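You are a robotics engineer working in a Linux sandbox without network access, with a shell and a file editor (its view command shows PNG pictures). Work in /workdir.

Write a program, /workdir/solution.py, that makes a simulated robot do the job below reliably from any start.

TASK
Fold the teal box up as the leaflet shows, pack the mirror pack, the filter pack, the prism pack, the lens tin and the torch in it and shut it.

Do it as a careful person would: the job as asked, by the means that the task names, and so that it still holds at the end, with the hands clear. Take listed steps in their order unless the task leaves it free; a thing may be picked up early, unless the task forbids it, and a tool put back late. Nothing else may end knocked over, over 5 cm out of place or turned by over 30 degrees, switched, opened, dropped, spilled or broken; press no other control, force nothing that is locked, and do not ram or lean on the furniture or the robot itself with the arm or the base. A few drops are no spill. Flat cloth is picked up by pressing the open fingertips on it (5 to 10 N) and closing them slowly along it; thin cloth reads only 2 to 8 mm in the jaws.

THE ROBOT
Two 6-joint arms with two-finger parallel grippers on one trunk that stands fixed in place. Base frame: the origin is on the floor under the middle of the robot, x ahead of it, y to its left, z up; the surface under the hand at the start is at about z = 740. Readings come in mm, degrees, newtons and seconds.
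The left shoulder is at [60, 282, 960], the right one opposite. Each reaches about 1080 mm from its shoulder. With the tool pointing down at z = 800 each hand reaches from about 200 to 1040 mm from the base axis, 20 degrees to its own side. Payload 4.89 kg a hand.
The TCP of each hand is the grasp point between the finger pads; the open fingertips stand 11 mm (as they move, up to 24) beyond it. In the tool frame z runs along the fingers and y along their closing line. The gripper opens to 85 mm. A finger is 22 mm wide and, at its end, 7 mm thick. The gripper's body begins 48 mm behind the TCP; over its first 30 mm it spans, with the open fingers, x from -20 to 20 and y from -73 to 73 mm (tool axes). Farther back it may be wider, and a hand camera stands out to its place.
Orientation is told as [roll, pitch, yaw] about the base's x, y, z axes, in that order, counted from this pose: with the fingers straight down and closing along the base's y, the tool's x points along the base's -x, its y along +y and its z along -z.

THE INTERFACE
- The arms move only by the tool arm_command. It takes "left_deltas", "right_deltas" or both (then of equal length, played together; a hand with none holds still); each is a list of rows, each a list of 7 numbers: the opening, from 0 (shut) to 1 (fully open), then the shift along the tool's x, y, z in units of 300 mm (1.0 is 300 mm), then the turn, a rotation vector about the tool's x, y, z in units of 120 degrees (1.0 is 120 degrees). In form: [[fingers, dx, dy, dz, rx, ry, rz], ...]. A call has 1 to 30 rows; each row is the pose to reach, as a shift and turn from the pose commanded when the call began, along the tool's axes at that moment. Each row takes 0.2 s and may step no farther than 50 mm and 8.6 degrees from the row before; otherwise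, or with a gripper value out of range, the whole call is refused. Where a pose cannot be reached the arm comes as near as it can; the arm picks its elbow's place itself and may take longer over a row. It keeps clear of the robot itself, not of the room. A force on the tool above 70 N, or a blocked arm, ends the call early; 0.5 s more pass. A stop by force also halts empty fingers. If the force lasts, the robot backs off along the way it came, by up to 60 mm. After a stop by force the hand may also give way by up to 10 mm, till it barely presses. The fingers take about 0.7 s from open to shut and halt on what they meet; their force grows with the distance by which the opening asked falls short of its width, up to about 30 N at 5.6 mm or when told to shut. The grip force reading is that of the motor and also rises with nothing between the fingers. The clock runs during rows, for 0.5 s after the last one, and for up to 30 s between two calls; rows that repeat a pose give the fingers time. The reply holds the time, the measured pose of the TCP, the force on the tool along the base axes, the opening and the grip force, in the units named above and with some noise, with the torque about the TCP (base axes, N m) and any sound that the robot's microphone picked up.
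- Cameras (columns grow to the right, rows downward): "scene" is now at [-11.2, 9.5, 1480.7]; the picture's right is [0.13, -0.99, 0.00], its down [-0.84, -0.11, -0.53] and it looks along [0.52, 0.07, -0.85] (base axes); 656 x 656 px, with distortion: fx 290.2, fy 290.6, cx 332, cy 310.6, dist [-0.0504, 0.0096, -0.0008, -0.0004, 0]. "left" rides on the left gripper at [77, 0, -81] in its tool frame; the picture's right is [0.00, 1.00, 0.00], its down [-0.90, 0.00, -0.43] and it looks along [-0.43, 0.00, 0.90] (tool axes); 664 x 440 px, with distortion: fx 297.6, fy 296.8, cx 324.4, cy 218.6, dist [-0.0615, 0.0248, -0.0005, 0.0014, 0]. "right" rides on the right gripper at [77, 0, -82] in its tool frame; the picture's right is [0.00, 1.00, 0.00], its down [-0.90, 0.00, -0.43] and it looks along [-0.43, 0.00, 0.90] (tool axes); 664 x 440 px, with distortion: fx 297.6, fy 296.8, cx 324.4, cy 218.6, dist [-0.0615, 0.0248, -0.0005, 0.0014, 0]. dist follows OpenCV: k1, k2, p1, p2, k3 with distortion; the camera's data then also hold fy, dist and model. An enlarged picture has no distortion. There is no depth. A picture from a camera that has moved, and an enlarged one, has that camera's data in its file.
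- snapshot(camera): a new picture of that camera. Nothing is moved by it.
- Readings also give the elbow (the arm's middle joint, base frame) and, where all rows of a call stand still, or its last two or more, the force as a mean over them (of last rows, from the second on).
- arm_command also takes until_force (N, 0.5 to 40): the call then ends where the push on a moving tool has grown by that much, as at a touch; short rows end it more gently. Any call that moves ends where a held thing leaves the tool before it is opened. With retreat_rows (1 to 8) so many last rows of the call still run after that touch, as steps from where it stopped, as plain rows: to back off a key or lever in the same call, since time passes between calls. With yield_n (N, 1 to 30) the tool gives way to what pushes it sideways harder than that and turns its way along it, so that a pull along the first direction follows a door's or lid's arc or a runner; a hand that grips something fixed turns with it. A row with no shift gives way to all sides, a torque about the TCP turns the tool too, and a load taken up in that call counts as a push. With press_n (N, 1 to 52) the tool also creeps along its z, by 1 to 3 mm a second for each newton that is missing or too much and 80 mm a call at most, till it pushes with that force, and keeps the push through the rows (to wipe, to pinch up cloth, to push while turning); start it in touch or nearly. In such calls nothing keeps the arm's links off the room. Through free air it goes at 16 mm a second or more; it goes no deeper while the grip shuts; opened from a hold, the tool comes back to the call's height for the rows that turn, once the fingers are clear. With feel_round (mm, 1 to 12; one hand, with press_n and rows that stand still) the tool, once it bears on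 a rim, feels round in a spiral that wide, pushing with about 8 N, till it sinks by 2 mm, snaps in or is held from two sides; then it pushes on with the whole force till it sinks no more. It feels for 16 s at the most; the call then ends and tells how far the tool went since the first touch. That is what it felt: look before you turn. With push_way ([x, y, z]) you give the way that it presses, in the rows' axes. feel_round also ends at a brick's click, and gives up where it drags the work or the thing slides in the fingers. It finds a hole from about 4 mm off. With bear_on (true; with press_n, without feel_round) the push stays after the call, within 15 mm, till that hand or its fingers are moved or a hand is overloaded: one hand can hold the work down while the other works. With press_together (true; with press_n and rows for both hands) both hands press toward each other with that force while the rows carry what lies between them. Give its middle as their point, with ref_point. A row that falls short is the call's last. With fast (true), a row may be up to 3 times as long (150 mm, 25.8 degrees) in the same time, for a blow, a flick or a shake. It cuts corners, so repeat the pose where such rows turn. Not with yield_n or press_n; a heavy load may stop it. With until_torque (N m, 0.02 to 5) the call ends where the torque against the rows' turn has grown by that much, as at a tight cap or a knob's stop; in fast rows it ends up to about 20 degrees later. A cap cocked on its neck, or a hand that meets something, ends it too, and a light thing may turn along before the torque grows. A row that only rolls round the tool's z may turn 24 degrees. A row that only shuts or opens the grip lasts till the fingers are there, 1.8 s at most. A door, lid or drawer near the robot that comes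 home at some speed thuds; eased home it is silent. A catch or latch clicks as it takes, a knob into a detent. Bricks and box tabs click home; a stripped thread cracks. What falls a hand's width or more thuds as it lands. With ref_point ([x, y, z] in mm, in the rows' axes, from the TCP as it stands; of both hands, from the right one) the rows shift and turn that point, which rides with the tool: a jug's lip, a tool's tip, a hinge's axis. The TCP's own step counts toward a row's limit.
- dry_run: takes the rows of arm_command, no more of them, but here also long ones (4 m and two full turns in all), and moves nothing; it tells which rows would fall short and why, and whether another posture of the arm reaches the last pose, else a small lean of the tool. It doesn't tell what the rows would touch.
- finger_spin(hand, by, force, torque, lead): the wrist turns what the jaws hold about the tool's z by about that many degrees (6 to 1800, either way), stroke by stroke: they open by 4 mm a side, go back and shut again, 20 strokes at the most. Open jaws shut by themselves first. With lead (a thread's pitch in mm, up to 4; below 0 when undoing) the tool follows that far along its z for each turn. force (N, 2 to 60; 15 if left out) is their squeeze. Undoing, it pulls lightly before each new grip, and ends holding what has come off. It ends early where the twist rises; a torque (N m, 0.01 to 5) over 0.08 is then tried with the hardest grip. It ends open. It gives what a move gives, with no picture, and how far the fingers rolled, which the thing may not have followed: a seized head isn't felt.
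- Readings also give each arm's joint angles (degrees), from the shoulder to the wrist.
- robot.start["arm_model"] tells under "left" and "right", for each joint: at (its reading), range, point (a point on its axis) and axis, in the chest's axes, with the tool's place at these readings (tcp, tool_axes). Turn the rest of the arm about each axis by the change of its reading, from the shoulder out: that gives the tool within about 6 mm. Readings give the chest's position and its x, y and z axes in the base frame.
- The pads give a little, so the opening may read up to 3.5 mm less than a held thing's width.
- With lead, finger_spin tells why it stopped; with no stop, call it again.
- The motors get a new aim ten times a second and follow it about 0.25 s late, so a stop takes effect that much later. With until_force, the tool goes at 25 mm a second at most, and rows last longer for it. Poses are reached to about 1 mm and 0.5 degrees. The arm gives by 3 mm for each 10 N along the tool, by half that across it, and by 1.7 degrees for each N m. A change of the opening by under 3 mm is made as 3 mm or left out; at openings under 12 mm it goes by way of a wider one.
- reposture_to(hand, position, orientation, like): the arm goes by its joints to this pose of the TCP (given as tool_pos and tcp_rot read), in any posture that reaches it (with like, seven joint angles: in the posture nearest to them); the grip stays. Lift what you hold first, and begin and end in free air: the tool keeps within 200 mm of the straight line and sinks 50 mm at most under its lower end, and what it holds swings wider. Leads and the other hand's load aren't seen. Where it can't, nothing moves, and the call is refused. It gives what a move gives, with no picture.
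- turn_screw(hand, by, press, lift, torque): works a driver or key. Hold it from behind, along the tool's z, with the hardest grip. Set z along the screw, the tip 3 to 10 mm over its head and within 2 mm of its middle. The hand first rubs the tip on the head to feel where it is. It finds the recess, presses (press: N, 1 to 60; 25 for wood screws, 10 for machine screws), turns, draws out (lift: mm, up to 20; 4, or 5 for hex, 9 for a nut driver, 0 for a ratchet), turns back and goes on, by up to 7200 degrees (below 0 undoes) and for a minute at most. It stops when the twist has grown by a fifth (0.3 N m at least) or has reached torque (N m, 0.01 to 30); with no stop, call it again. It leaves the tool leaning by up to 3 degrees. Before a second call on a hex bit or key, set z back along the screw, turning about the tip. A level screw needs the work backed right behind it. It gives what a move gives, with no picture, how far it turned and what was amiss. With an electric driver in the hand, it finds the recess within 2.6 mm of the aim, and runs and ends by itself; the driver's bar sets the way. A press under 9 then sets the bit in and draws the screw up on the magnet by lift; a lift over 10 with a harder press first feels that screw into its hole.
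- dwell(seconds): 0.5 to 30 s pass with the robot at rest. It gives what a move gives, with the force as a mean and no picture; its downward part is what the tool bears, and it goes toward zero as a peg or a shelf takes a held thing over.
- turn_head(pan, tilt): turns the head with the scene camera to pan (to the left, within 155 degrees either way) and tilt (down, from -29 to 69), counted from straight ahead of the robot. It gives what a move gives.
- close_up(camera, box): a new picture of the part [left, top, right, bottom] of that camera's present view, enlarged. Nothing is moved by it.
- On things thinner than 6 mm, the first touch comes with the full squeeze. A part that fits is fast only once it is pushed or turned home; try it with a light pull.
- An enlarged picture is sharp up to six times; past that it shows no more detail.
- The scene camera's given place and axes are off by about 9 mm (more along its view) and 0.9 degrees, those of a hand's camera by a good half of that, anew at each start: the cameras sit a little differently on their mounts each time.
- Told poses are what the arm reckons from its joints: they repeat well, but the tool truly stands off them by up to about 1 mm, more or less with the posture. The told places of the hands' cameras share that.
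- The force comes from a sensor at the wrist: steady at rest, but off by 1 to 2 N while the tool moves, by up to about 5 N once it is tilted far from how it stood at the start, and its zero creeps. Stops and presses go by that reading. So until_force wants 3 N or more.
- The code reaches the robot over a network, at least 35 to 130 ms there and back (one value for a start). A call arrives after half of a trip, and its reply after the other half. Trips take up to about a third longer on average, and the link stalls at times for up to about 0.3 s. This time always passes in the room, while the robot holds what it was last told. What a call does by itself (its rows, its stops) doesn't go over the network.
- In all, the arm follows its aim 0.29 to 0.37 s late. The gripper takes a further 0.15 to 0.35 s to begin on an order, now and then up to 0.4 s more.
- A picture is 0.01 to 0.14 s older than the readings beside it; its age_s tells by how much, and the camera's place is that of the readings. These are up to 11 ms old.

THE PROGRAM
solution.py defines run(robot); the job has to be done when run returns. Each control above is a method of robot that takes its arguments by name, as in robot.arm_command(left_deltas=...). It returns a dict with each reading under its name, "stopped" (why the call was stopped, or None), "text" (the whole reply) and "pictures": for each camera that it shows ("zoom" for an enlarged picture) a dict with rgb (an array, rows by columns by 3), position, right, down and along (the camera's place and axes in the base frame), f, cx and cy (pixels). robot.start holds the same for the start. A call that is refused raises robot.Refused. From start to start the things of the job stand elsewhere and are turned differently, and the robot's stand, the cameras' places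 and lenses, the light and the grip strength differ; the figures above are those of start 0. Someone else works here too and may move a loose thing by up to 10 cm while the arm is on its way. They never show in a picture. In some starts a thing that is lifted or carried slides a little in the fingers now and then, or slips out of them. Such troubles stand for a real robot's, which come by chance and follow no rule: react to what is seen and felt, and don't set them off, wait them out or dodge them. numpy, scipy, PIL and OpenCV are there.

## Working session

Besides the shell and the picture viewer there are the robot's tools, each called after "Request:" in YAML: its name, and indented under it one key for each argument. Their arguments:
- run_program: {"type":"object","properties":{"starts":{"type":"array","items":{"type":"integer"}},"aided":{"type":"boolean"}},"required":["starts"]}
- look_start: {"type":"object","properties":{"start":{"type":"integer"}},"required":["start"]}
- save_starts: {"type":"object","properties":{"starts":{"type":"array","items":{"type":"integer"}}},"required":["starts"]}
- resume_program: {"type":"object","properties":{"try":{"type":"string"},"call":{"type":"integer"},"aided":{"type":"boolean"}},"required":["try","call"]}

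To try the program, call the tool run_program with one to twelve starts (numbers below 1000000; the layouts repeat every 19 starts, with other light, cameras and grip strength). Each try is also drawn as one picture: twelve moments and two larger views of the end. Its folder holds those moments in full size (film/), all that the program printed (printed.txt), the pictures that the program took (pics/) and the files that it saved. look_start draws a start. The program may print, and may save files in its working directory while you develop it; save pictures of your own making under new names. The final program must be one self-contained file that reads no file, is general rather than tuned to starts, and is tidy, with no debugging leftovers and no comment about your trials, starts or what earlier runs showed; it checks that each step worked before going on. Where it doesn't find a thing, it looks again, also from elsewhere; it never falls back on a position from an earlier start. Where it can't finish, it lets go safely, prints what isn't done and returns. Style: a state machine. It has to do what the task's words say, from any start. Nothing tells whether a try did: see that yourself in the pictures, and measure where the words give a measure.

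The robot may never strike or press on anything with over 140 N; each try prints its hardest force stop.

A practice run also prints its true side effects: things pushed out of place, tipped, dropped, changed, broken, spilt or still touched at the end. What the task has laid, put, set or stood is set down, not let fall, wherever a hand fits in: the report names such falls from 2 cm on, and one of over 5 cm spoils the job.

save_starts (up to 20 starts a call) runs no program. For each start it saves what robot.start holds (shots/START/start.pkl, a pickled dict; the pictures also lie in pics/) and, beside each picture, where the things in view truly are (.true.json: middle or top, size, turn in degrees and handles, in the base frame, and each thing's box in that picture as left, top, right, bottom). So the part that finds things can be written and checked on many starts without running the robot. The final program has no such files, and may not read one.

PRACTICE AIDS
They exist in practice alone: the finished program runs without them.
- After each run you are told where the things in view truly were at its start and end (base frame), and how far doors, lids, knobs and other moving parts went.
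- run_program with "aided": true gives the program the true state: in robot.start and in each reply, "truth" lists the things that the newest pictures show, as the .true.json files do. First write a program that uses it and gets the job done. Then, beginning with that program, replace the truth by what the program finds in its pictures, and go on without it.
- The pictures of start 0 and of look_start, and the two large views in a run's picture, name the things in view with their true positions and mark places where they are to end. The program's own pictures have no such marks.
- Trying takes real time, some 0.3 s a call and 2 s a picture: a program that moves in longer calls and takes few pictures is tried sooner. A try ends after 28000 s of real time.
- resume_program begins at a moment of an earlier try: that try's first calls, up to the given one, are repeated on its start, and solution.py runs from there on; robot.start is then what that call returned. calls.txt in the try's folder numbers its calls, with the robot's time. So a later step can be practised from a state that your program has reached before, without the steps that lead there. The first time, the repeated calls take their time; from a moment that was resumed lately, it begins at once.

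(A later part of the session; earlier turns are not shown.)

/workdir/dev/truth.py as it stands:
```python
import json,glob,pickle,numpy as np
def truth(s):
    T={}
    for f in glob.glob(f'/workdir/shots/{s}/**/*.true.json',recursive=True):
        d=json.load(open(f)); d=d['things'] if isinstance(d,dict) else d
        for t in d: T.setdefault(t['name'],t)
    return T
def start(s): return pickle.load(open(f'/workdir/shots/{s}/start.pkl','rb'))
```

```bash
cd /workdir && cat dev/final/60_job.py
```

```text
# ---------------------------------------------------------------------------- the job

SIDES = [f"{side} side" for side in HANDS]
WINGS = [f"{side} wing" for side in HANDS]
EARS = [(side, end) for side in ("right", "left") for end in ("front", "back")]
FOLDING_PLACE = (515.0, 288.0)
PACKING_PLACE = (440.0, 290.0)
SETTING_TIME = 10


class Job:
    """The robot's skills with the box, and what is known of the box and the goods."""

    def __init__(self, robot):
        self.robot, self.arms = robot, Arms(robot)
        self.mounts = {hand: np.zeros(6) for hand in HANDS}
        self.box, self.expected, self.table_views = None, {}, []
        self.packed = {}

    # ------------------------------------------------------------------------ moving about the box

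    def placed(self, pose):
        return Pose(self.box.to_base(pose.tip), self.box.axes @ pose.axes, pose.opening)

    def go(self, hand, *poses, **how):
        self.arms.move({hand: [self.placed(pose) for pose in poses]}, **how)

    def go_both(self, *pairs, **how):
        self.arms.move({hand: [self.placed(pose) for pose in way] for hand, way in zip(HANDS, zip(*pairs))}, **how)

    def headroom(self):
        return max(self.box.outline_points()[:, 2].max() + 50, TABLE + 110)

    def travel(self, hand, pose, height=None):
        self.arms.travel(hand, self.placed(pose), self.headroom() if height is None else TABLE + height)

    def park(self, hand):
        x, y = (450, 570) if hand == "left" else (440, min(self.box["y"], 290) - 350)
        tip = vec(x, y, TABLE + 190)
        height = self.headroom() if hand == "left" else TABLE + 130
        self.arms.travel(hand, Pose(tip, upright(bearing(hand, tip)), OPEN), height)

    def let_go(self):
        """Free both hands of whatever they pinch or press."""
        for hand in HANDS:
            if 1.5 < self.arms.opening(hand) < 25:
                self.arms.grip(hand, 30.0)
            self.arms.move({hand: [backed(self.arms.pose[hand], 45)]}, step=15, rest=1)
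            self.arms.resync(hand)

    # ------------------------------------------------------------------------ looking

    def view(self, camera):
        picture = self.robot.snapshot(camera=camera)["pictures"][camera]
        return View(camera, picture, self.mounts.get(camera, np.zeros(6)))

    def view_from(self, hand, tip, yaw, height=None):
        middle = bearing(hand, tip)
        pose = Pose(tip, upright(middle + np.clip(wrap(yaw - middle), -155, 155)), OPEN)
        self.arms.travel(hand, pose, height or tip[2])
        return self.view(hand)

    def search_table(self, box):
        """Roughly where the box is, by the head's camera; the head turns where it doesn't see it."""
        for pan in (None, 15, 40, -10):
            if pan is not None:
                self.arms.note(self.robot.turn_head(pan=pan, tilt=58))
            found, score = search_place(self.view("scene"), box.changed({"x": 520, "y": 200}), 400, 180)
            if score > 0.55:
                return found
        raise Trouble("the box is not in sight")

    def find_blank(self):
        """Find the flat blank, and from views of it how the cameras sit on the hands."""
        box = self.box = self.search_table(Box(dict.fromkeys(PLACE + HINGES, 0.0)))
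        self.park("right")
        views = [self.view_from("left", box.to_base((75, 0, 290)), box["heading"] - 90)]
        box = search_place(views[0], box, 120, 18)[0]
        views += [self.view_from("left", box.to_base((150, 0, 200)), box["heading"]),
                  self.view_from("left", box.to_base((0, 0, 220)), box["heading"] + 90)]
        self.park("left")
        middle = box.to_base(50 * X)
        views += [self.view_from("right", middle + (-20, -140, 250), 90),
                  self.view_from("right", middle + (-60, -60, 190), 0)]
        box = fit(views, box, mounts=self.mounts, reaches=(16, 10, 6, 4, 2, 2))
        if min(agreement([view], box).mean() for view in views) < 0.7:
            raise Trouble("the views of the blank don't agree")
        self.box, self.table_views = box, views

    def inspect(self):
        """Clear the hands and measure the box: its place, the creases just worked on and what is in it."""
        for hand in HANDS:
            self.arms.rise(hand, TABLE + 110)
        self.park("right")
        for attempt in range(3):
            shape = self.box.to_box(self.box.changed(self.expected).outline_points())
            (front, _, _), (back, _, top) = shape.min(0), shape.max(0)
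            height = max(240, top + 60, self.headroom() - TABLE)
            views = [self.view_from("left", self.box.to_base(((front + back) / 2, 25, height)), self.box["heading"] - 90),
                     self.view_from("left", self.box.to_base((front + 130, 0, height)), self.box["heading"])]
            box = measure(views, self.box, self.expected)
            if agreement(views, box).mean() < 0.6:
                box = measure(views, search_place(views[0], self.box, 130, 42)[0], self.expected)
            if agreement(views, box).mean() >= 0.6:
                self.box, self.expected = box, {}
                self.packed = self.goods_inside(views)
                return
            self.park("left")
            self.box = self.search_table(self.box)
        raise Trouble("the box doesn't look as it should")

    def confirm(self, hand):
        """Refine the box's place from where a hand is about to work; it must not have been moved."""
        views = [self.view(hand)]
        box = fit(views, self.box, reaches=(8, 5, 3, 2))
        if agreement(views, box).mean() < 0.55 or np.linalg.norm(box.origin - self.box.origin) > 10:
            raise Trouble("the box is not where it was")
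        self.box = box

    def goods_inside(self, views):
        """The goods that are seen lying in the open box, with their places in the box frame."""
        if self.box["flap"] < 50 or self.box["back wall"] > 65:
            return self.packed
        inside = {}
        for name, view in itertools.product(GOODS, views):
            sighting = find_good(view, GOODS[name], self.box.origin, 75)
            if sighting and np.abs(self.box.to_box(sighting.middle)[:2]).max() < 75:
                inside[name] = self.box.to_box(sighting.middle)[:2]
        return inside

    # ------------------------------------------------------------------------ moving the box

    def is_at(self, place):
        return np.linalg.norm(self.box.origin[:2] - place) < 10 and abs(self.box["heading"]) < 4

    def finger_room(self, box, crease):
        """How much of the table, where the fingers come down beside a flat panel, is taken."""
        spots = [crease.point + crease.out * (crease.length + d) + np.cross(Z, crease.out) * t
                 for d in range(8, 42, 6) for t in range(-60, 61, 10)]
        return obstructed(self.table_views, box.to_base(spots)).mean()

    def second_side_place(self):
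        """The folding place, or one farther left where the right hand would have no room there."""
        def crowding(place):
            return round(self.finger_room(self.box.changed(dict(zip(PLACE, (*place, 0)))), side_crease("right")), 2)

        places = [vec(*FOLDING_PLACE) + vec(-4, 16) * k for k in range(4)]
        return places[0] if self.box["right side"] > 72 else min(places, key=crowding)

    def sliding_way(self, place, pinch):
        """The box's places on a way to a place that sweeps over least of what else is on the table."""
        start, goal = vec(*(self.box[key] for key in PLACE)), vec(*place, 0)
        shape = self.box.to_box(self.box.outline_points()) * (1.04, 1.08, 0)

        def way(x, y, turned):
            via = vec(*(start + goal)[:2] / 2 + (x, y), start[2] * (1 - turned))
            stations = np.vstack([np.linspace(start, via, 6)[1:], np.linspace(via, goal, 6)[1:]])
            return [self.box.changed(dict(zip(PLACE, station))) for station in stations]

        def cost(via):
            boxes = way(*via)
            nearest = min(np.linalg.norm(from_shoulder("left", box.to_base(pinch.tip))) for box in boxes)
            swept = obstructed(self.table_views, np.array([box.to_base(shape) for box in boxes])).sum()
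            return swept + max(0, 320 - nearest) * 10 + np.hypot(*via[:2]) / 20 + 6 * abs(via[2] - 0.5)

        return way(*min(itertools.product((-50, 0, 50), (0, 40, 80), (0.1, 0.5, 0.9)), key=cost))

    def slide_box(self, place):
        """Take the box by a raised side and slide it to a place."""
        side = "left" if self.box["left side"] > 70 else "right"
        lean = 30 * cos_sin(self.box[f"{side} side"])[0]
        pinch = Pose(vec(40, SIGN[side] * (HALF_WIDTH + 0.5), 18), upright(0), 0.0)
        beside = shifted(pinch, SIGN[side] * lean * Y)._replace(opening=32.0)
        self.travel("left", shifted(beside, 60 * Z))
        self.confirm("left")
        self.go("left", shifted(beside, 40 * Z))
        if self.arms.touch("left", self.placed(beside), 4.0):
            raise Trouble("the fingers don't get astride the side")
        self.go("left", pinch, rest=1)
        if not 1.5 < self.arms.opening("left") < 6:
            raise Trouble("the side is not in the fingers")
        way = []
        for self.box in self.sliding_way(place, pinch):
            way.append(self.placed(shifted(pinch, 2 * Z)))
        self.arms.move({"left": way + [self.placed(pinch)]}, step=20, swing=5)
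        self.arms.grip("left", 32.0)

    # ------------------------------------------------------------------------ folding

    def hold_down(self, holder, hold, force, hover):
        """Pin the floor with one hand and bring the other to hover over its work."""
        worker = OTHER[holder]
        goals = {holder: shifted(hold, 60 * Z), worker: hover}
        for hand in HANDS:
            self.travel(hand, goals[hand], None if hand == "left" else 130)
        if not self.arms.touch(holder, self.placed(shifted(hold, -6 * Z)), 4.0):
            raise Trouble("the floor of the box is not felt")
        if abs(self.arms.pose[holder].tip[2] - TABLE - hold.tip[2]) > 4:
            raise Trouble("the finger has met something else than the floor")
        self.arms.bear_down(holder, force)
        self.confirm(worker)

    def pry_up(self, hand, crease, angle, push):
        """Get both fingertips under a panel's edge; returns the crease as felt and how far in they are.

        One finger lifts the edge by friction while the other waits on the table, then they change over.
        """
        edge = crease.length
        self.go(hand, crease.pose((edge + 7, 12)))
        if not self.arms.touch(hand, self.placed(crease.pose((edge + 7, -5)))):
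            raise Trouble("the table is not felt")
        level = self.arms.pose[hand].tip[2] - self.placed(crease.pose((edge + 7, 0))).tip[2]
        if level > 2.2:
            raise Trouble("the fingers have come down on something")
        crease = crease._replace(point=crease.point + level * Z)
        near, far = edge - push * GIVE, edge + 4
        if edge * cos_sin(angle)[1] > 5:
            self.go(hand, crease.pose((near, 0.5)), step=3)
            return crease, near
        self.go(hand, crease.pose((edge + 5, -0.4), (edge + 12, 0.8)), step=4, rest=1)
        unloaded = self.arms.force(hand)
        self.go(hand, crease.pose((near, -0.4), (far, 0.8)), step=2, rest=1)
        felt = (self.arms.force(hand) - unloaded) @ self.box.axes @ crease.out
        slack = np.clip((push - felt) * GIVE, -1.5, 2.5)
        near, far = near - slack, far - slack
        self.go(hand, crease.pose((near, -0.4), (far, 0.8)), step=1, rest=1)
        self.go(hand, crease.pose((near, 6), (far, 0.5)), step=1, rest=1)
        self.go(hand, crease.pose((near, 6), (near, 0.5)), crease.pose((far, 6), (near, 0.5)), step=1, swing=1.5, rest=1)
        self.go(hand, crease.pose((far, 0.5), (near, 0.5)), crease.pose((near, 0.5)), step=1, swing=1.5, rest=1)
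        return crease, near

    def side_plan(self, lifter, side, u):
        crease = side_crease(side, u)
        return lifter, side, crease, holding_pose(u / 2, -30 * SIGN[side], -90 * SIGN[side], 20)

    def raise_first_side(self):
        """Raise the side that has room beside it and that the arms reach where the blank lies."""
        plans = [self.side_plan("left" if (self.box.axes @ Y)[1] * SIGN[side] > 0 else "right", side, u)
                 for side in HANDS for u in (0, 28, -28)]

        def cost(plan):
            lifter, _, crease, _ = plan
            reach = np.linalg.norm(from_shoulder(lifter, self.box.to_base(crease.pose((55, 0)).tip)))
            return 20 * self.finger_room(self.box, crease) + abs(crease.point[0]) / 200 + abs(reach - 560) / 1000

        for hand in HANDS:
            self.park(hand)
        for lifter, side, crease, hold in sorted(plans, key=cost):
            poses = {lifter: [crease.pose((55, 130)), crease.pose((62, -5)), crease.over(152, 40)],
                     OTHER[lifter]: [shifted(hold, 60 * Z), hold, hold]}
            ways = {hand: route(hand, self.arms.pose[hand], self.placed(way[0]), TABLE + 130)[1:]
                    + [self.placed(pose) for pose in way[1:]] for hand, way in poses.items()}
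            if self.arms.can_reach(ways):
                return self.raise_side(lifter, side, crease, hold)
        raise Trouble("no side of the blank is in reach")

    def raise_second_side(self):
        side = min(HANDS, key=lambda side: self.box[f"{side} side"])
        self.raise_side(*self.side_plan(side, side, 0))

    def raise_side(self, hand, side, crease, hold):
        """Lift a side and bend it far past the upright, so that it springs back to stand."""
        self.expected = {f"{side} side": 86, f"{side} front ear": -12, f"{side} back ear": -12}
        self.hold_down(OTHER[hand], hold, 30, crease.pose((55, 130)))
        crease, radius = self.pry_up(hand, crease, self.box[f"{side} side"], 11)
        self.go(hand, *(crease.under(angle, radius, 5.5) for angle in range(10, 51, 5)), crease.pose((12, 30)), step=4)
        self.go(hand, *(crease.over(angle, 40.3) for angle in (*range(90, 147, 8), 152)), step=6, rest=1)
        self.arms.wait(SETTING_TIME)
        self.go(hand, *(crease.over(angle, 40.3) for angle in range(152, 89, -10)),
                crease.pose((15, 38)), crease.pose((30, 42)), crease.pose((30, 90)), step=12)

    def open_ears(self):
        return [(side, end) for side, end in EARS if self.box[f"{side} {end} ear"] < 68]

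    def fold_ears(self):
        """Sweep the open ears of one side inward."""
        hand = self.open_ears()[0][0]
        ends = [end for side, end in self.open_ears() if side == hand]
        self.expected = {f"{hand} side": 84, **{f"{hand} {end} ear": 83 for end in ends}}
        hover = Pose(vec(0, SIGN[hand] * 130, 170), upright(-90 * SIGN[hand]), OPEN)
        self.hold_down(OTHER[hand], holding_pose(0, -30 * SIGN[hand], -90 * SIGN[hand], 20), 25, hover)
        for end in ends:
            way, last = (-1, 137) if end == "front" else (1, 145)
< truncated lines 284-311 >
...PANEL == list(PANELS).index("inner wall")])
            u, _, w = edge[edge[:, 2].argmax()]
            self.go("right", astride_pose(u - 25, 130, 60), astride_pose(u - 25, min(w - 14, 80), 60))
            self.go("right", *(astride_pose(*stage) for stage in ROLL[:2]), step=12, rest=1)
            for stage in ROLL[2:]:
                self.go("right", astride_pose(*stage), step=4, rest=1)
            self.arms.grip("right", 34.0)
            self.arms.rise("right", TABLE + 85)
        self.arms.clicks = 0
        for v in (0, -48, 30):
            top = Pose(vec(-88, v, 62), upright(90), 0.0)
            self.go("right", shifted(top, 18 * Z), rest=2)
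            self.go("right", top)
            self.go("right", shifted(top, -24 * Z), step=2, rest=3)
            self.arms.rise("right", TABLE + 80)
            if self.arms.clicks >= 2:
                break

    def hold_for_lid(self, hover):
        self.hold_down("right", holding_pose(-28, -30, -105, 25), 35, hover)

    def hold_under_lid(self):
        height = self.headroom() - TABLE + 10
        self.hold_for_lid(Pose(vec(140, 60, max(height, 200)), upright(-90), OPEN))

    def lift_lid(self):
        """Bend the lid up off the table, so that its wings can be pinched."""
        self.expected = {"back wall": 0, "lid": 23, "flap": 1}
        self.hold_for_lid(LID_CREASE.pose((LID_CREASE.length - 30, 170)))
        crease, radius = self.pry_up("left", LID_CREASE, self.box["lid"], 7)
        angles = (3, 6, 9, 12, 16, 20, 25, 30, 35, 40, 46, 52, 58, 62)
        self.go("left", *(crease.under(a, radius, 6 + max(0, a - 25) / 2) for a in angles), step=15, rest=1)
        self.arms.wait(SETTING_TIME)
        self.go("left", *(crease.under(angle, crease.length, 22) for angle in (55, 45, 35, 25)),
                crease.pose((crease.length + 12, 75)), crease.pose((crease.length + 12, 150)), step=25)

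    def pinch(self, pose):
        """Close the left hand on a panel of the lid."""
        self.travel("left", backed(pose, 55))
        self.go("left", backed(pose, 35))
        if self.arms.touch("left", self.placed(pose), 6.0):
            raise Trouble("a finger has met the panel's edge")
        if not 1.5 < self.arms.grip("left", 0.0) < 6:
            raise Trouble("the panel is not in the fingers")

    def unpinch(self):
        self.arms.grip("left", 30.0)
        self.arms.move({"left": [backed(self.arms.pose["left"], 75)]})

    def raise_back_wall(self):
        """Swing the back wall upright by the lid's left wing."""
        wall, lid = self.box["back wall"], self.box["lid"]
        self.expected = {"back wall": 41, "lid": lid + 3, "left wing": 14}
        self.hold_under_lid()
        self.pinch(wing_pinch("left", wall, lid, 15, 44.0, 45))
        self.go("left", *(wing_pinch("left", angle, lid, 15, 0.0, 45) for angle in np.linspace(wall, 90, 14)), rest=1)
        self.arms.wait(SETTING_TIME)
        self.go("left", *(wing_pinch("left", angle, lid + 4, 15, 0.0, 45) for angle in range(80, 39, -10)))
        self.unpinch()

    def fold_wing(self):
        side = min(HANDS, key=lambda side: self.box[f"{side} wing"] > 58)
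        wall, lid, start = self.box["back wall"], self.box["lid"], self.box[f"{side} wing"]
        slant = 45 if side == "left" else 50
        self.expected = {"back wall": wall, "lid": lid, f"{side} wing": 70}
        self.hold_under_lid()
        self.pinch(wing_pinch(side, wall, lid, start, 50.0, slant))
        self.go("left", *(wing_pinch(side, wall, lid, angle, 0.0, slant) for angle in np.linspace(start, 128, 9)), rest=1)
        self.arms.wait(3)
        self.go("left", *(wing_pinch(side, wall, lid, angle, 0.0, slant) for angle in (110, 90, 70)))
        self.unpinch()

    def fold_flap(self):
        """Roll the flap inward; the lid is let down meanwhile, to keep the wrist in its range."""
        wall, lid, start = self.box["back wall"], self.box["lid"], self.box["flap"]
        self.expected = {"back wall": 34, "lid": 24, "flap": 73}

        def rolled(angle, lowered):
            return flap_pinch(wall + (25 - wall) * lowered, lid + (12.5 - lid) * lowered, angle, 0.0)

        self.hold_under_lid()
        self.pinch(flap_pinch(wall, lid, start, 50.0))
        self.go("left", *(rolled(start + (125 - start) * part, part) for part in np.linspace(0, 1, 8)), rest=1)
        self.arms.wait(SETTING_TIME)
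        self.go("left", rolled(110, 0.88), rolled(90, 0.7), rolled(74, 0.3))
        self.unpinch()

    # ------------------------------------------------------------------------ packing

    def unpacked(self):
        return [name for name in GOODS if name not in self.packed]

    def search_good(self, name):
        for x, y in ((400, -110), (530, -110), (300, -60), (430, -300), (400, 110)):
            view = self.view_from("right", vec(x, y, TABLE + 280), 0)
            sighting = find_good(view, GOODS[name], vec(x + 20, y), 280)
            if sighting:
                return sighting
        raise Trouble(f"the {name} is not in sight")

    def take(self, name):
        """Pick a good up across its width, after a last look from right over it."""
        good, sighting = GOODS[name], self.search_good(name)
        yaw = self.box["heading"]
        for _ in range(4):
            if sighting.heading is not None:
                yaw = 10 + wrap(sighting.heading - 10, 180)
            grasp = fingers_at(sighting.middle + (good.height - 12) * Z, upright(yaw), good.width)
            hover = shifted(grasp, 30 * Z)._replace(opening=good.width + 16)
            self.arms.travel("right", hover, hover.tip[2] + 20)
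            aimed, sighting = sighting, find_good(self.view("right"), good, sighting.middle, 25)
            if not sighting:
                raise Trouble(f"the {name} is not where it was")
            turned = 0 if sighting.heading is None else wrap(sighting.heading - yaw, 180)
            if np.linalg.norm(sighting.middle - aimed.middle) < 2.5 and abs(turned) < 3:
                break
        if self.arms.touch("right", shifted(hover, sighting.middle - aimed.middle - 30 * Z)):
            raise Trouble(f"the fingers don't get round the {name}")
        if abs(self.arms.grip("right", 0.0) - good.width) > 5:
            self.arms.grip("right", hover.opening)
            raise Trouble(f"the {name} is not in the fingers")
        return self.arms.pose["right"]

    def carry(self, good, *poses):
        self.arms.move({"right": list(poses)}, step=25, swing=6, rest=1)
        if self.arms.opening("right") < good.width - 8:
            raise Trouble("a good has slipped out of the fingers")

    def set_down(self, good, pose):
        """Lower a good till it stands, and open the fingers."""
        self.arms.touch("right", shifted(pose, -7 * Z))
        self.arms.grip("right", good.width + 6)

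    def pack_good(self):
        """Carry the next good low over the table, lift it over the wall and set it down on its spot."""
        name = self.unpacked()[0]
        good = GOODS[name]
        grasp = self.take(name)
        hold = grasp.tip[2] - GOODS_LEVEL
        spot = self.placed(Pose(vec(*good.spot, CARD + hold), upright(0), 0.0))
        beside = shifted(spot, self.box.axes @ Y * (-135 - good.spot[1]))
        way = [shifted(grasp, 32 * Z), shifted(beside, 33 * Z), shifted(beside, 62 * Z), shifted(spot, 62 * Z)]
        try:
            for pose in way[:3]:
                self.carry(good, pose)
            view = self.view("right")
            self.confirm("right")
        except Trouble:
            if self.arms.opening("right") >= good.width - 8:
                self.arms.move({"right": way[1::-1]}, step=25, swing=6)
                self.set_down(good, grasp)
            raise
        foot = way[2].tip - hold * Z
        held = find_good(view, good, foot, 15, foot[2]) or Sighting(foot, None)
        askew = 0 if held.heading is None else np.clip(wrap(held.heading - self.box["heading"], 180), -12, 12)
        slid = np.clip((held.middle - foot) @ spot.axes[:, 0], -12, 12)
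        spot = self.placed(Pose(vec(*good.spot, CARD + hold), upright(-askew), 0.0))
        spot = shifted(spot, -slid * spot.axes[:, 0])
        self.carry(good, shifted(spot, 62 * Z))
        self.set_down(good, spot)

    # ------------------------------------------------------------------------ shutting

    def lid_angle(self):
        return self.box["back wall"] + self.box["lid"]

    def guide_wings_in(self):
        """Bring the lid over with a hand on each corner, pressing the wings in so that they enter the box."""
        def corner(side, wall, lid, wing):
            slant = np.interp(wall + lid, (48, 66, 86, 104, 118, 128, 136), (68, 60, 45, 30, 15, 5, 0))
            return wing_corner(side, wall, lid, wing, slant, np.interp(wall + lid, (48, 104), (100, 120)))

        wall, lid = min(self.box["back wall"] - 2, 60), min(self.box["lid"] - 8, 44)
        self.expected = {"back wall": 88, "lid": 68, "left wing": 88, "right wing": 88,
                         "left back ear": 90, "right back ear": 90}
        self.travel("left", shifted(corner("left", wall, lid, 40), 65 * Y))
        self.go("left", corner("left", wall, lid, 58), step=20)
        stages = [stage for stage in ((40, 26), (50, 36), (60, 44)) if sum(stage) >= wall + lid]
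        self.go("left", *(corner("left", *stage, 58) for stage in stages), step=15, rest=1)
        self.travel("right", shifted(corner("right", 58, 42, 40), -45 * Y), 200)
        self.go("right", corner("right", 60, 44, 58), step=20, rest=1)
        try:
            for stage in ((62, 45), (70, 48), (76, 52), (80, 56), (83, 60), (85, 65), (86, 70)):
                self.go_both([corner(side, *stage, 94) for side in HANDS], step=7, rest=1)
                if max(np.linalg.norm(self.arms.force(hand)) for hand in HANDS) > 20:
                    raise Trouble("a wing has caught on a side")
            self.go_both([corner(side, 86, 74, 86) for side in HANDS], step=6, rest=1)
        finally:
            self.arms.move({hand: [backed(self.arms.pose[hand], 50)] for hand in HANDS}, step=20)

    def tuck_flap(self):
        """With the left hand behind the box, tuck the flap behind the front wall and press the lid down."""
        wall, lid = self.box["back wall"], self.box["lid"]
        self.expected = {"back wall": 88, "lid": 92, "flap": 88}
        self.travel("left", back_stop_pose(120, 110))
        self.go("left", back_stop_pose(115, 36))
        self.go("left", back_stop_pose(HALF_LENGTH + CARD / 2, 36), step=5, rest=1)
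        if wall + lid < 168:
            start = flap_corner(wall - 2, lid - 2, 55)
            self.travel("right", backed(start, 45), 180)
            self.go("right", start, step=15, rest=1)
            for stage in ((68, 80), (68, 95), (68, 108), (74, 106), (78, 106), (80.5, 106), (80.5, 88)):
                self.go("right", flap_corner(90, *stage), step=6, rest=1)
                if np.linalg.norm(self.arms.force("right")) > 20:
                    break
            self.arms.move({"right": [backed(self.arms.pose["right"], 45)]}, step=20)
        press = Pose(vec(-65, 0, 54), upright(90, 20, -100), 0.0)
        self.travel("right", shifted(press, 45 * Z), 110)
        self.arms.touch("right", self.placed(press), 14.0)
        self.arms.wait(2)
        self.arms.rise("right", TABLE + 110)
        self.go("left", back_stop_pose(112, 40), step=5)


# ---------------------------------------------------------------------------- the state machine

class State(Enum):
    FIND_BLANK = "finding the blank"
    FIRST_SIDE = "raising the first side"
    SECOND_SIDE = "raising the second side"
    EARS = "folding the ears in"
    FRONT_WALL = "raising the front wall"
    ROLL = "rolling the front wall in and locking its tabs"
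    LID = "lifting the lid"
    BACK_WALL = "raising the back wall"
    WINGS = "folding the wings"
    FLAP = "folding the flap"
    PACK = "packing the goods"
    WINGS_IN = "guiding the wings into the box"
    FLAP_IN = "tucking the flap in and shutting the lid"


# What a state does, how often it may do so, where the box has to stand for it and how to tell that it is done.
Rule = namedtuple("Rule", "action attempts place is_done")
RULES = {
    State.FIND_BLANK: Rule(Job.find_blank, 4, None, lambda job: bool(job.table_views)),
    State.FIRST_SIDE: Rule(Job.raise_first_side, 6, None, lambda job: max(job.box[side] for side in SIDES) > 72),
    State.SECOND_SIDE: Rule(Job.raise_second_side, 8, Job.second_side_place, lambda job: min(job.box[side] for side in SIDES) > 72),
    State.EARS: Rule(Job.fold_ears, 8, lambda job: FOLDING_PLACE, lambda job: not job.open_ears()),
    State.FRONT_WALL: Rule(Job.raise_front_wall, 6, lambda job: FOLDING_PLACE, lambda job: job.box["front wall"] > 38),
    State.ROLL: Rule(Job.roll_front_wall, 5, lambda job: FOLDING_PLACE, lambda job: job.front_stands() and job.arms.clicks > 0),
    State.LID: Rule(Job.lift_lid, 8, lambda job: PACKING_PLACE, lambda job: job.lid_angle() > 14),
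    State.BACK_WALL: Rule(Job.raise_back_wall, 5, lambda job: PACKING_PLACE, lambda job: job.box["back wall"] > 26),
    State.WINGS: Rule(Job.fold_wing, 7, lambda job: PACKING_PLACE, lambda job: min(job.box[wing] for wing in WINGS) > 58),
    State.FLAP: Rule(Job.fold_flap, 5, lambda job: PACKING_PLACE, lambda job: job.box["flap"] > 58),
    State.PACK: Rule(Job.pack_good, 20, lambda job: PACKING_PLACE, lambda job: not job.unpacked()),
    State.WINGS_IN: Rule(Job.guide_wings_in, 4, lambda job: PACKING_PLACE, lambda job: job.lid_angle() > 148),
    State.FLAP_IN: Rule(Job.tuck_flap, 4, None, lambda job: job.lid_angle() > 175),
}


def attempt(job, action, *arguments):
    """Run an action; where it goes wrong, say why and free the hands."""
    try:
        action(job, *arguments)
        return True
    except (Trouble, job.robot.Refused) as trouble:
        print(f"{action.__name__}: {trouble}")
    try:
        job.let_go()
    except (Trouble, job.robot.Refused) as trouble:
        print(f"let_go: {trouble}")
    return False


def step(job, state):
    """Do a state's action once, or first bring the box to its place; then look at what came of it."""
    rule = RULES[state]
    if rule.place and not job.is_at(rule.place(job)):
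        attempt(job, Job.slide_box, rule.place(job))
    else:
        attempt(job, rule.action)
    return state is State.FIND_BLANK or any(attempt(job, Job.inspect) for _ in range(2))


def run(robot):
    job, attempts = Job(robot), Counter()
    pending = list(State)
    while pending:
        state = pending[0]
        if RULES[state].is_done(job):
            pending.pop(0)
            continue
        attempts[state] += 1
        if attempts[state] > RULES[state].attempts or not step(job, state):
            break
    for hand in HANDS if job.box else ():
        attempt(job, Job.park, hand)
    print("Not done: " + "; ".join(state.value for state in pending) if pending else "The box is packed and shut.")
```

```bash
cd /workdir && sed -n 278,318p dev/final/60_job.py; cat dev/hook.py; cat dev/build.py; cat dev/vis.py
```

```text
        ends = [end for side, end in self.open_ears() if side == hand]
        self.expected = {f"{hand} side": 84, **{f"{hand} {end} ear": 83 for end in ends}}
        hover = Pose(vec(0, SIGN[hand] * 130, 170), upright(-90 * SIGN[hand]), OPEN)
        self.hold_down(OTHER[hand], holding_pose(0, -30 * SIGN[hand], -90 * SIGN[hand], 20), 25, hover)
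        for end in ends:
            way, last = (-1, 137) if end == "front" else (1, 145)
            self.travel(hand, ear_pose(hand, way, -40, last), 75)
            self.go(hand, *(ear_pose(hand, way, angle, last) for angle in (*range(-24, last, 12), last)), step=10, rest=1)
            self.arms.wait(SETTING_TIME)
            self.go(hand, *(ear_pose(hand, way, angle, last) for angle in (*range(last, 62, -15), 62)), step=15)
        self.travel(hand, Pose(vec(0, SIGN[hand] * 170, 110), upright(0), 0.0), 75)

    def raise_front_wall(self):
        """Lift the front wall and bend its top over the ears."""
        self.expected = {"front wall": 52, "wall top": 31, "inner wall": 16, "left front ear": 85, "right front ear": 85}
        self.hold_down("left", holding_pose(35, 30, 70, 25), 30, FRONT_CREASE.pose((110, 130)))
        crease, _ = self.pry_up("right", FRONT_CREASE, self.box["front wall"], 6)
        angles = (6, 10, 14, 18, 22, 28, 34, 40, 50, 60, 70, 80, 90)
        self.go("right", *(crease.under(angle, crease.length - 2, 6 + angle / 12) for angle in angles), step=6)
        self.go("right", *(crease.over(angle, 44, 47.8) for angle in (110, 135, 160, 180)), step=6, rest=1)
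        self.arms.wait(SETTING_TIME)
        self.go("right", *(crease.over(angle, 44, 47.8) for angle in (160, 135, 110)),
                crease.pose((10, 90)), crease.pose((55, 85)), crease.pose((65, 120)), step=12)

    def front_stands(self):
        return self.box["front wall"] > 80 and self.box["wall top"] + self.box["inner wall"] > 160

    def roll_front_wall(self):
        """Roll the inner wall down between the fingers, then press its tabs into their slots."""
        self.expected = {"front wall": 89, "wall top": 89, "inner wall": 90,
                         "left front ear": 90, "right front ear": 90, "left side": 89, "right side": 89}
        self.hold_down("left", holding_pose(35, 30, 70, 25), 30, Pose(vec(-130, -30, 170), upright(90), OPEN))
        if not self.front_stands():
            edge = self.box.to_box(self.box.outline_points()[EDGE_PANEL == list(PANELS).index("inner wall")])
            u, _, w = edge[edge[:, 2].argmax()]
            self.go("right", astride_pose(u - 25, 130, 60), astride_pose(u - 25, min(w - 14, 80), 60))
            self.go("right", *(astride_pose(*stage) for stage in ROLL[:2]), step=12, rest=1)
            for stage in ROLL[2:]:
                self.go("right", astride_pose(*stage), step=4, rest=1)
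            self.arms.grip("right", 34.0)
            self.arms.rise("right", TABLE + 85)

# ================= DEV HOOK (not part of the final program) =================
import builtins, pickle, time, traceback
_LOG=open('log.txt','w')
def print(*a): _LOG.write(' '.join(str(x) for x in a)+'\n'); _LOG.flush()
OVERRIDE=__OVERRIDE__; VERBOSE=True; RESUME=__RESUME__
_KEYS=('t:','left_','right_','chest','head pan','left joints allow','right joints allow')
_REN={'left lid wing':'left wing','right lid wing':'right wing','lid flap':'flap'}
_AB=lambda n:''.join(w[0] for w in n.split()) if ' ' in n else n
_fm=lambda v:','.join(f'{x:.1f}' for x in v)
class _Spy:
    def __init__(s,r): s._r=r; s.start=r.start; s.Refused=r.Refused; s.n=RESUME['call'] if RESUME else 0; s.T={}; s.things={}; s.job=None; s.t=0; s.take(r.start)
    def take(s,r):
        s.t=r.get('t',s.t); s.fresh={}
        for t in r.get('truth') or []:
            n=t['name']; s.things[n]=t
            if n=='teal box': s.T.update(x=t['centre'][0],y=t['centre'][1],heading=wrap(t['yaw']+90))
            elif 'now' in t: k=_REN.get(n[9:],n[9:]); s.T[k]=s.fresh[k]=t['now']
    def __getattr__(s,name):
        def call(**kw):
            r=getattr(s._r,name)(**kw); s.n+=1; s.take(r)
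            for p in r.get('pictures',{}).values(): p['n']=s.n
            x=' / '.join(l for l in r['text'].split('\n') if l.strip() and not l.startswith(_KEYS))
            if name in('arm_command','dwell') and s.job and s.job.box:
                b=s.job.box; o=f'    #{s.n} {s.t:.0f}s'
                for h in HANDS:
                    F=vec(*r[h+'_wrist_force'])
                    if h+'_deltas' in kw or np.linalg.norm(F)>3:
                        R=Rotation.from_euler('xyz',r[h+'_tcp_rot'],degrees=True).as_matrix()@DOWN
                        o+=f" {h[0].upper() if h+'_deltas' in kw else h[0]} {_fm(b.to_box(r[h+'_tool_pos']+TIP*R[:,2]))} F {_fm(F@b.axes)} g{r[h+'_opening']:.0f} |"
                o+=' '+' '.join(f'{_AB(k)}={s.fresh[k]:.0f}' for k in s.job.expected if k in s.fresh)
                print(o+(' !! '+x[:130] if x else ''))
            elif name=='dry_run': print(f'    #{s.n} dry_run',x[:300])
            return r
        return call
_DATA=[]
def _pack(views): return [(v.camera,{k:x for k,x in v.picture.items() if k!='rgb'}) for v in views]
def _truth(job): return Box({**job.box,**job.robot.T})
def _diff(job,keys):
    T=job.robot.T
    return ' '.join(f"{_AB(k)}={job.box[k]:.1f}"+(f"({job.box[k]-T[k]:+.1f})" if k in T else '') for k in keys)
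_seen=[]
_view=Job.view
def view(job,camera):
    v=_view(job,camera); _seen.append(v); return v
Job.view=view
def _record(job,kind,before,expected):
    _DATA.append(dict(kind=kind,before=dict(before or {}),expected=expected,after=dict(job.box or {}),truth=dict(job.robot.T),things=dict(job.robot.things),views=_pack(_seen),mounts=dict(job.mounts),call=job.robot.n,
        packed=dict(job.packed),poses={h:tuple(p) for h,p in job.arms.pose.items()}))
    pickle.dump(_DATA,open('data.pkl','wb'))
def _wrap(name):
    f=getattr(Job,name)
    def g(job,*a):
        before,expected=job.box,dict(job.expected); _seen.clear(); t0=time.process_time()
        try: return f(job,*a)
        except Trouble as e:
            if not (OVERRIDE and job.robot.T and name in('inspect','confirm')): raise
            print('  OVERRIDDEN',e); job.box=_truth(job) if name=='inspect' else job.box; job.expected={} if name=='inspect' else job.expected
        finally:
            _record(job,name,before,expected)
            if job.box:
                T=job.robot.T; off=[k for k in job.box if k in T and abs(job.box[k]-T[k])>(2 if k in PLACE else 6 if k in('front wall','wall top','inner wall') or 'ear' in k else 4)]
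                keys=PLACE+[k for k in HINGES if k in expected and name=='inspect' or k in off and name=='inspect']
                print(f'  {name.upper()} #{job.robot.n} {job.robot.t:.0f}s cpu{time.process_time()-t0:.1f}',_diff(job,keys),'agree',_fm([100*agreement([v],job.box).mean() for v in _seen if v.camera!='scene']),
                      'OFF '+','.join(map(_AB,off)) if off and name=='inspect' else '',{k[:4]:_fm(p) for k,p in job.packed.items()} if job.packed and name=='inspect' else '')
                if name=='find_blank': print('  mounts',{h:_fm(m) for h,m in job.mounts.items()})
                if OVERRIDE and name=='inspect': job.box=job.box.changed({k:T[k] for k in off})
    g.__name__=name; setattr(Job,name,g)
for _n in ('inspect','confirm','find_blank'): _wrap(_n)
RULES[State.FIND_BLANK]=RULES[State.FIND_BLANK]._replace(action=Job.find_blank)
_find_good=find_good; _JOB=[]
def find_good(view,good,near,reach,level=GOODS_LEVEL):
    r=_find_good(view,good,near,reach,level); n=[k for k in GOODS if GOODS[k] is good][0]; t=_JOB[0].robot.things.get(n) if _JOB else None
    if reach!=75: print(f"  GOOD {n} pic{view.picture.get('n')} reach {reach}:",r and (_fm(r.middle),r.heading and round(r.heading,1)),'truth',t and (t['centre'],t['yaw']))
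    return r
_attempt=attempt
def attempt(job,action,*a):
    if action.__name__!='inspect': print(f'== {action.__name__} {a or ""} #{job.robot.n} {job.robot.t:.0f}s')
    return _attempt(job,action,*a)
_init=Job.__init__
def init(job,robot):
    _init(job,robot); robot.job=job; _JOB.append(job)
    if RESUME:
        job.box=Box(RESUME['box']); job.mounts={h:np.array(m) for h,m in RESUME['mounts'].items()}; job.packed=RESUME['packed']
        job.table_views=[job.view('left')]
        for st in list(State)[:[s.name for s in State].index(RESUME['state'])]: RULES[st]=RULES[st]._replace(is_done=lambda job:True)
Job.__init__=init
_run=run
def run(robot):
    try: _run(_Spy(robot))
    except Exception: print(traceback.format_exc())
    L=open('log.txt').read().splitlines()
    builtins.print(' '.join(l.split()[1] for l in L if l.startswith('== '))[:0],L[-1][:200])
"""build.py final | dev [override] | resume RUN CALL STATE [override]"""
import sys,glob,pickle,numpy as np,py_compile
src=''.join(open(f).read() for f in sorted(glob.glob('/workdir/dev/final/[0-9]*.py')))
if sys.argv[1]!='final':
    R=None
    if sys.argv[1]=='resume':
        D=pickle.load(open(glob.glob(f'/workdir/runs/{sys.argv[2]}')[0]+'/data.pkl','rb')); d=[d for d in D if d['call']==int(sys.argv[3])][0]
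        R=dict(call=d['call'],state=sys.argv[4],box={k:float(v) for k,v in {**d['after'],**{k:v for k,v in d['truth'].items() if abs(v-d['after'][k])>3}}.items()},mounts={h:[float(x) for x in m] for h,m in d['mounts'].items()},packed={k:[float(x) for x in v] for k,v in d['packed'].items()})
    src+=open('/workdir/dev/hook.py').read().replace('__OVERRIDE__',str('override' in sys.argv)).replace('__RESUME__',repr(R))
open('/workdir/solution.py','w').write(src); py_compile.compile('/workdir/solution.py',doraise=True); print(len(src.splitlines()),'lines')
import sys,glob,pickle,time,json
sys.path.insert(0,'/workdir/dev')
src=''.join(open(f).read() for f in sorted(glob.glob('/workdir/dev/final/[0-9]*.py')))
exec(compile(src,'final','exec'))
from PIL import Image
from truth import *
np.set_printoptions(precision=2,suppress=True,linewidth=200)
def flat(x,y,h): return Box({'x':x,'y':y,'heading':h,**{n:0. for n in HINGES}})
def overlay(view,box,k=2,reach=2):
    im=cv2.resize(view.rgb.astype(np.uint8),None,fx=k,fy=k,interpolation=cv2.INTER_CUBIC)
    e=expected_edges(view,box); o,c=find_edges(view,e,reach)
    for p,q in zip(e.pixel,c): cv2.circle(im,tuple(int(round(x*16)) for x in (p+0.5)*k-0.5),24,(255,255,0) if q>0.5 else (255,0,0),-1,cv2.LINE_AA,4)
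    return im
def rectify(view,box,u0,u1,v0,v1,k,w=2.8):
    U,Vv=np.meshgrid(np.arange(u0,u1,1/k),np.arange(v1,v0,-1/k))
    px=view.project(box.to_base(np.stack([U,Vv,U*0+w],-1)))
    return sample(view.rgb,px),view.shows(px)
```

```bash
cd /workdir && grep -v "^    #" runs/041_start7/log.txt | cut -c1-220 | tail -60; cat runs/041_start7/printed.txt
```

```text
  INSPECT #577 1140s cpu0.3 x=442.1(-0.9) y=298.1(+0.1) heading=1.2(+0.2) agree 66.6,84.5  
== pack_good  #577 1140s
  GOOD mirror pack pic580 reach 280: ('474.8,85.9,744.0', np.float64(13.4)) truth ([476.0, 86.0, 749.0], -165.0)
  GOOD mirror pack pic582 reach 25: ('474.6,86.1,744.0', np.float64(14.7)) truth ([476.0, 86.0, 749.0], -165.0)
  CONFIRM #589 1156s cpu0.0 x=443.6(+0.6) y=299.5(+1.5) heading=1.1(+0.1) agree 82.6  
  GOOD mirror pack pic588 reach 15: ('495.7,165.7,804.8', np.float64(2.4)) truth ([498.0, 165.0, 810.0], -178.0)
pack_good: a pose is out of reach
  INSPECT #598 1171s cpu0.3 x=442.0(-1.0) y=298.0(+0.0) heading=1.2(+0.2) agree 65.4,82.8  
== pack_good  #598 1171s
  GOOD mirror pack pic601 reach 280: ('488.3,136.3,744.0', np.float64(172.9)) truth ([489.0, 136.0, 749.0], 171.0)
  GOOD mirror pack pic603 reach 25: ('488.2,137.8,744.0', np.float64(172.3)) truth ([489.0, 136.0, 749.0], 171.0)
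  CONFIRM #610 1186s cpu0.0 x=443.3(+0.3) y=299.4(+1.4) heading=1.2(+0.2) agree 82.2  
  GOOD mirror pack pic609 reach 15: ('495.6,164.3,804.8', np.float64(1.6)) truth ([498.0, 163.0, 809.0], -180.0)
pack_good: a pose is out of reach
  INSPECT #619 1201s cpu0.3 x=441.9(-1.1) y=298.2(+0.2) heading=1.2(+0.2) agree 65.3,82.8  
== pack_good  #619 1201s
  GOOD mirror pack pic622 reach 280: ('486.8,123.8,744.0', np.float64(8.5)) truth ([488.0, 124.0, 749.0], -169.0)
  GOOD mirror pack pic624 reach 25: ('486.6,124.1,744.0', np.float64(11.2)) truth ([488.0, 124.0, 749.0], -169.0)
  CONFIRM #631 1216s cpu0.0 x=443.4(+0.4) y=299.4(+1.4) heading=1.1(+0.1) agree 83.7  
  GOOD mirror pack pic630 reach 15: ('494.7,165.0,804.8', np.float64(2.0)) truth ([497.0, 165.0, 810.0], -178.0)
pack_good: a pose is out of reach
  INSPECT #640 1231s cpu0.3 x=442.0(-1.0) y=298.1(+0.1) heading=1.2(+0.2) agree 65.8,84.7  
== pack_good  #640 1231s
  GOOD mirror pack pic643 reach 280: ('491.3,142.2,744.0', np.float64(-2.3)) truth ([492.0, 142.0, 749.0], 177.0)
  GOOD mirror pack pic645 reach 25: ('490.9,143.0,744.0', np.float64(-2.5)) truth ([492.0, 142.0, 749.0], 177.0)
  CONFIRM #652 1246s cpu0.0 x=443.3(+0.3) y=299.5(+1.5) heading=1.2(+0.2) agree 82.5  
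  GOOD mirror pack pic651 reach 15: ('495.0,164.4,804.8', np.float64(0.8)) truth ([497.0, 164.0, 810.0], -179.0)
pack_good: a pose is out of reach
  INSPECT #661 1262s cpu0.3 x=441.8(-1.2) y=298.2(+0.2) heading=1.2(+0.2) agree 63.7,83.7  
== pack_good  #661 1262s
  GOOD mirror pack pic664 reach 280: ('486.9,135.5,744.0', np.float64(0.0)) truth ([488.0, 136.0, 749.0], 180.0)
  GOOD mirror pack pic666 reach 25: ('486.8,136.3,744.0', np.float64(0.2)) truth ([488.0, 136.0, 749.0], 180.0)
  CONFIRM #673 1276s cpu0.0 x=443.1(+0.1) y=299.1(+1.1) heading=1.2(+0.2) agree 80.0  
  GOOD mirror pack pic672 reach 15: ('495.6,165.0,804.8', np.float64(1.9)) truth ([498.0, 165.0, 810.0], -179.0)
pack_good: a pose is out of reach
let_go: a pose is out of reach
  INSPECT #682 1291s cpu0.3 x=441.9(-1.1) y=298.0(-0.0) heading=1.2(+0.2) agree 65.2,81.9  
== pack_good  #682 1291s
  GOOD mirror pack pic685 reach 280: ('491.7,158.4,744.0', np.float64(2.0)) truth ([493.0, 158.0, 749.0], -178.0)
  GOOD mirror pack pic687 reach 25: ('491.6,159.2,744.0', np.float64(1.8)) truth ([493.0, 158.0, 749.0], -178.0)
  CONFIRM #694 1307s cpu0.0 x=442.9(-0.1) y=299.4(+1.4) heading=1.2(+0.2) agree 79.3  
  GOOD mirror pack pic693 reach 15: ('494.8,165.2,804.8', np.float64(2.0)) truth ([498.0, 164.0, 809.0], -179.0)
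pack_good: a pose is out of reach
let_go: a pose is out of reach
  INSPECT #703 1321s cpu0.3 x=442.0(-1.0) y=298.3(+0.3) heading=1.2(+0.2) agree 64.9,81.2  
== pack_good  #703 1321s
  GOOD mirror pack pic706 reach 280: ('487.0,142.3,744.0', np.float64(6.6)) truth ([488.0, 143.0, 749.0], -172.0)
  GOOD mirror pack pic708 reach 25: ('486.7,143.4,744.0', np.float64(7.6)) truth ([488.0, 143.0, 749.0], -172.0)
  CONFIRM #715 1336s cpu0.0 x=443.4(+0.4) y=299.4(+1.4) heading=1.2(+0.2) agree 82.3  
  GOOD mirror pack pic714 reach 15: ('495.1,164.8,804.8', np.float64(1.6)) truth ([498.0, 164.0, 809.0], -179.0)
pack_good: a pose is out of reach
  INSPECT #724 1351s cpu0.3 x=441.9(-1.1) y=298.0(+0.0) heading=1.2(+0.2) agree 64.8,80.8  
== pack_good  #724 1351s
  GOOD mirror pack pic727 reach 280: ('495.6,170.6,744.0', np.float64(2.0)) truth ([497.0, 170.0, 749.0], -178.0)
  GOOD mirror pack pic729 reach 25: ('495.4,171.2,744.0', np.float64(1.8)) truth ([497.0, 170.0, 749.0], -178.0)
pack_good: the fingers don't get round the mirror pack
  INSPECT #739 1375s cpu0.3 x=442.1(-0.9) y=298.3(+0.3) heading=1.2(+0.2) agree 63.4,83.4  
== park ('left',) #739 1375s
== park ('right',) #740 1378s
Not done: packing the goods; guiding the wings into the box; tucking the flap in and shutting the lid
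 Not done: packing the goods; guiding the wings into the box; tucking the flap in and shutting the lid
```

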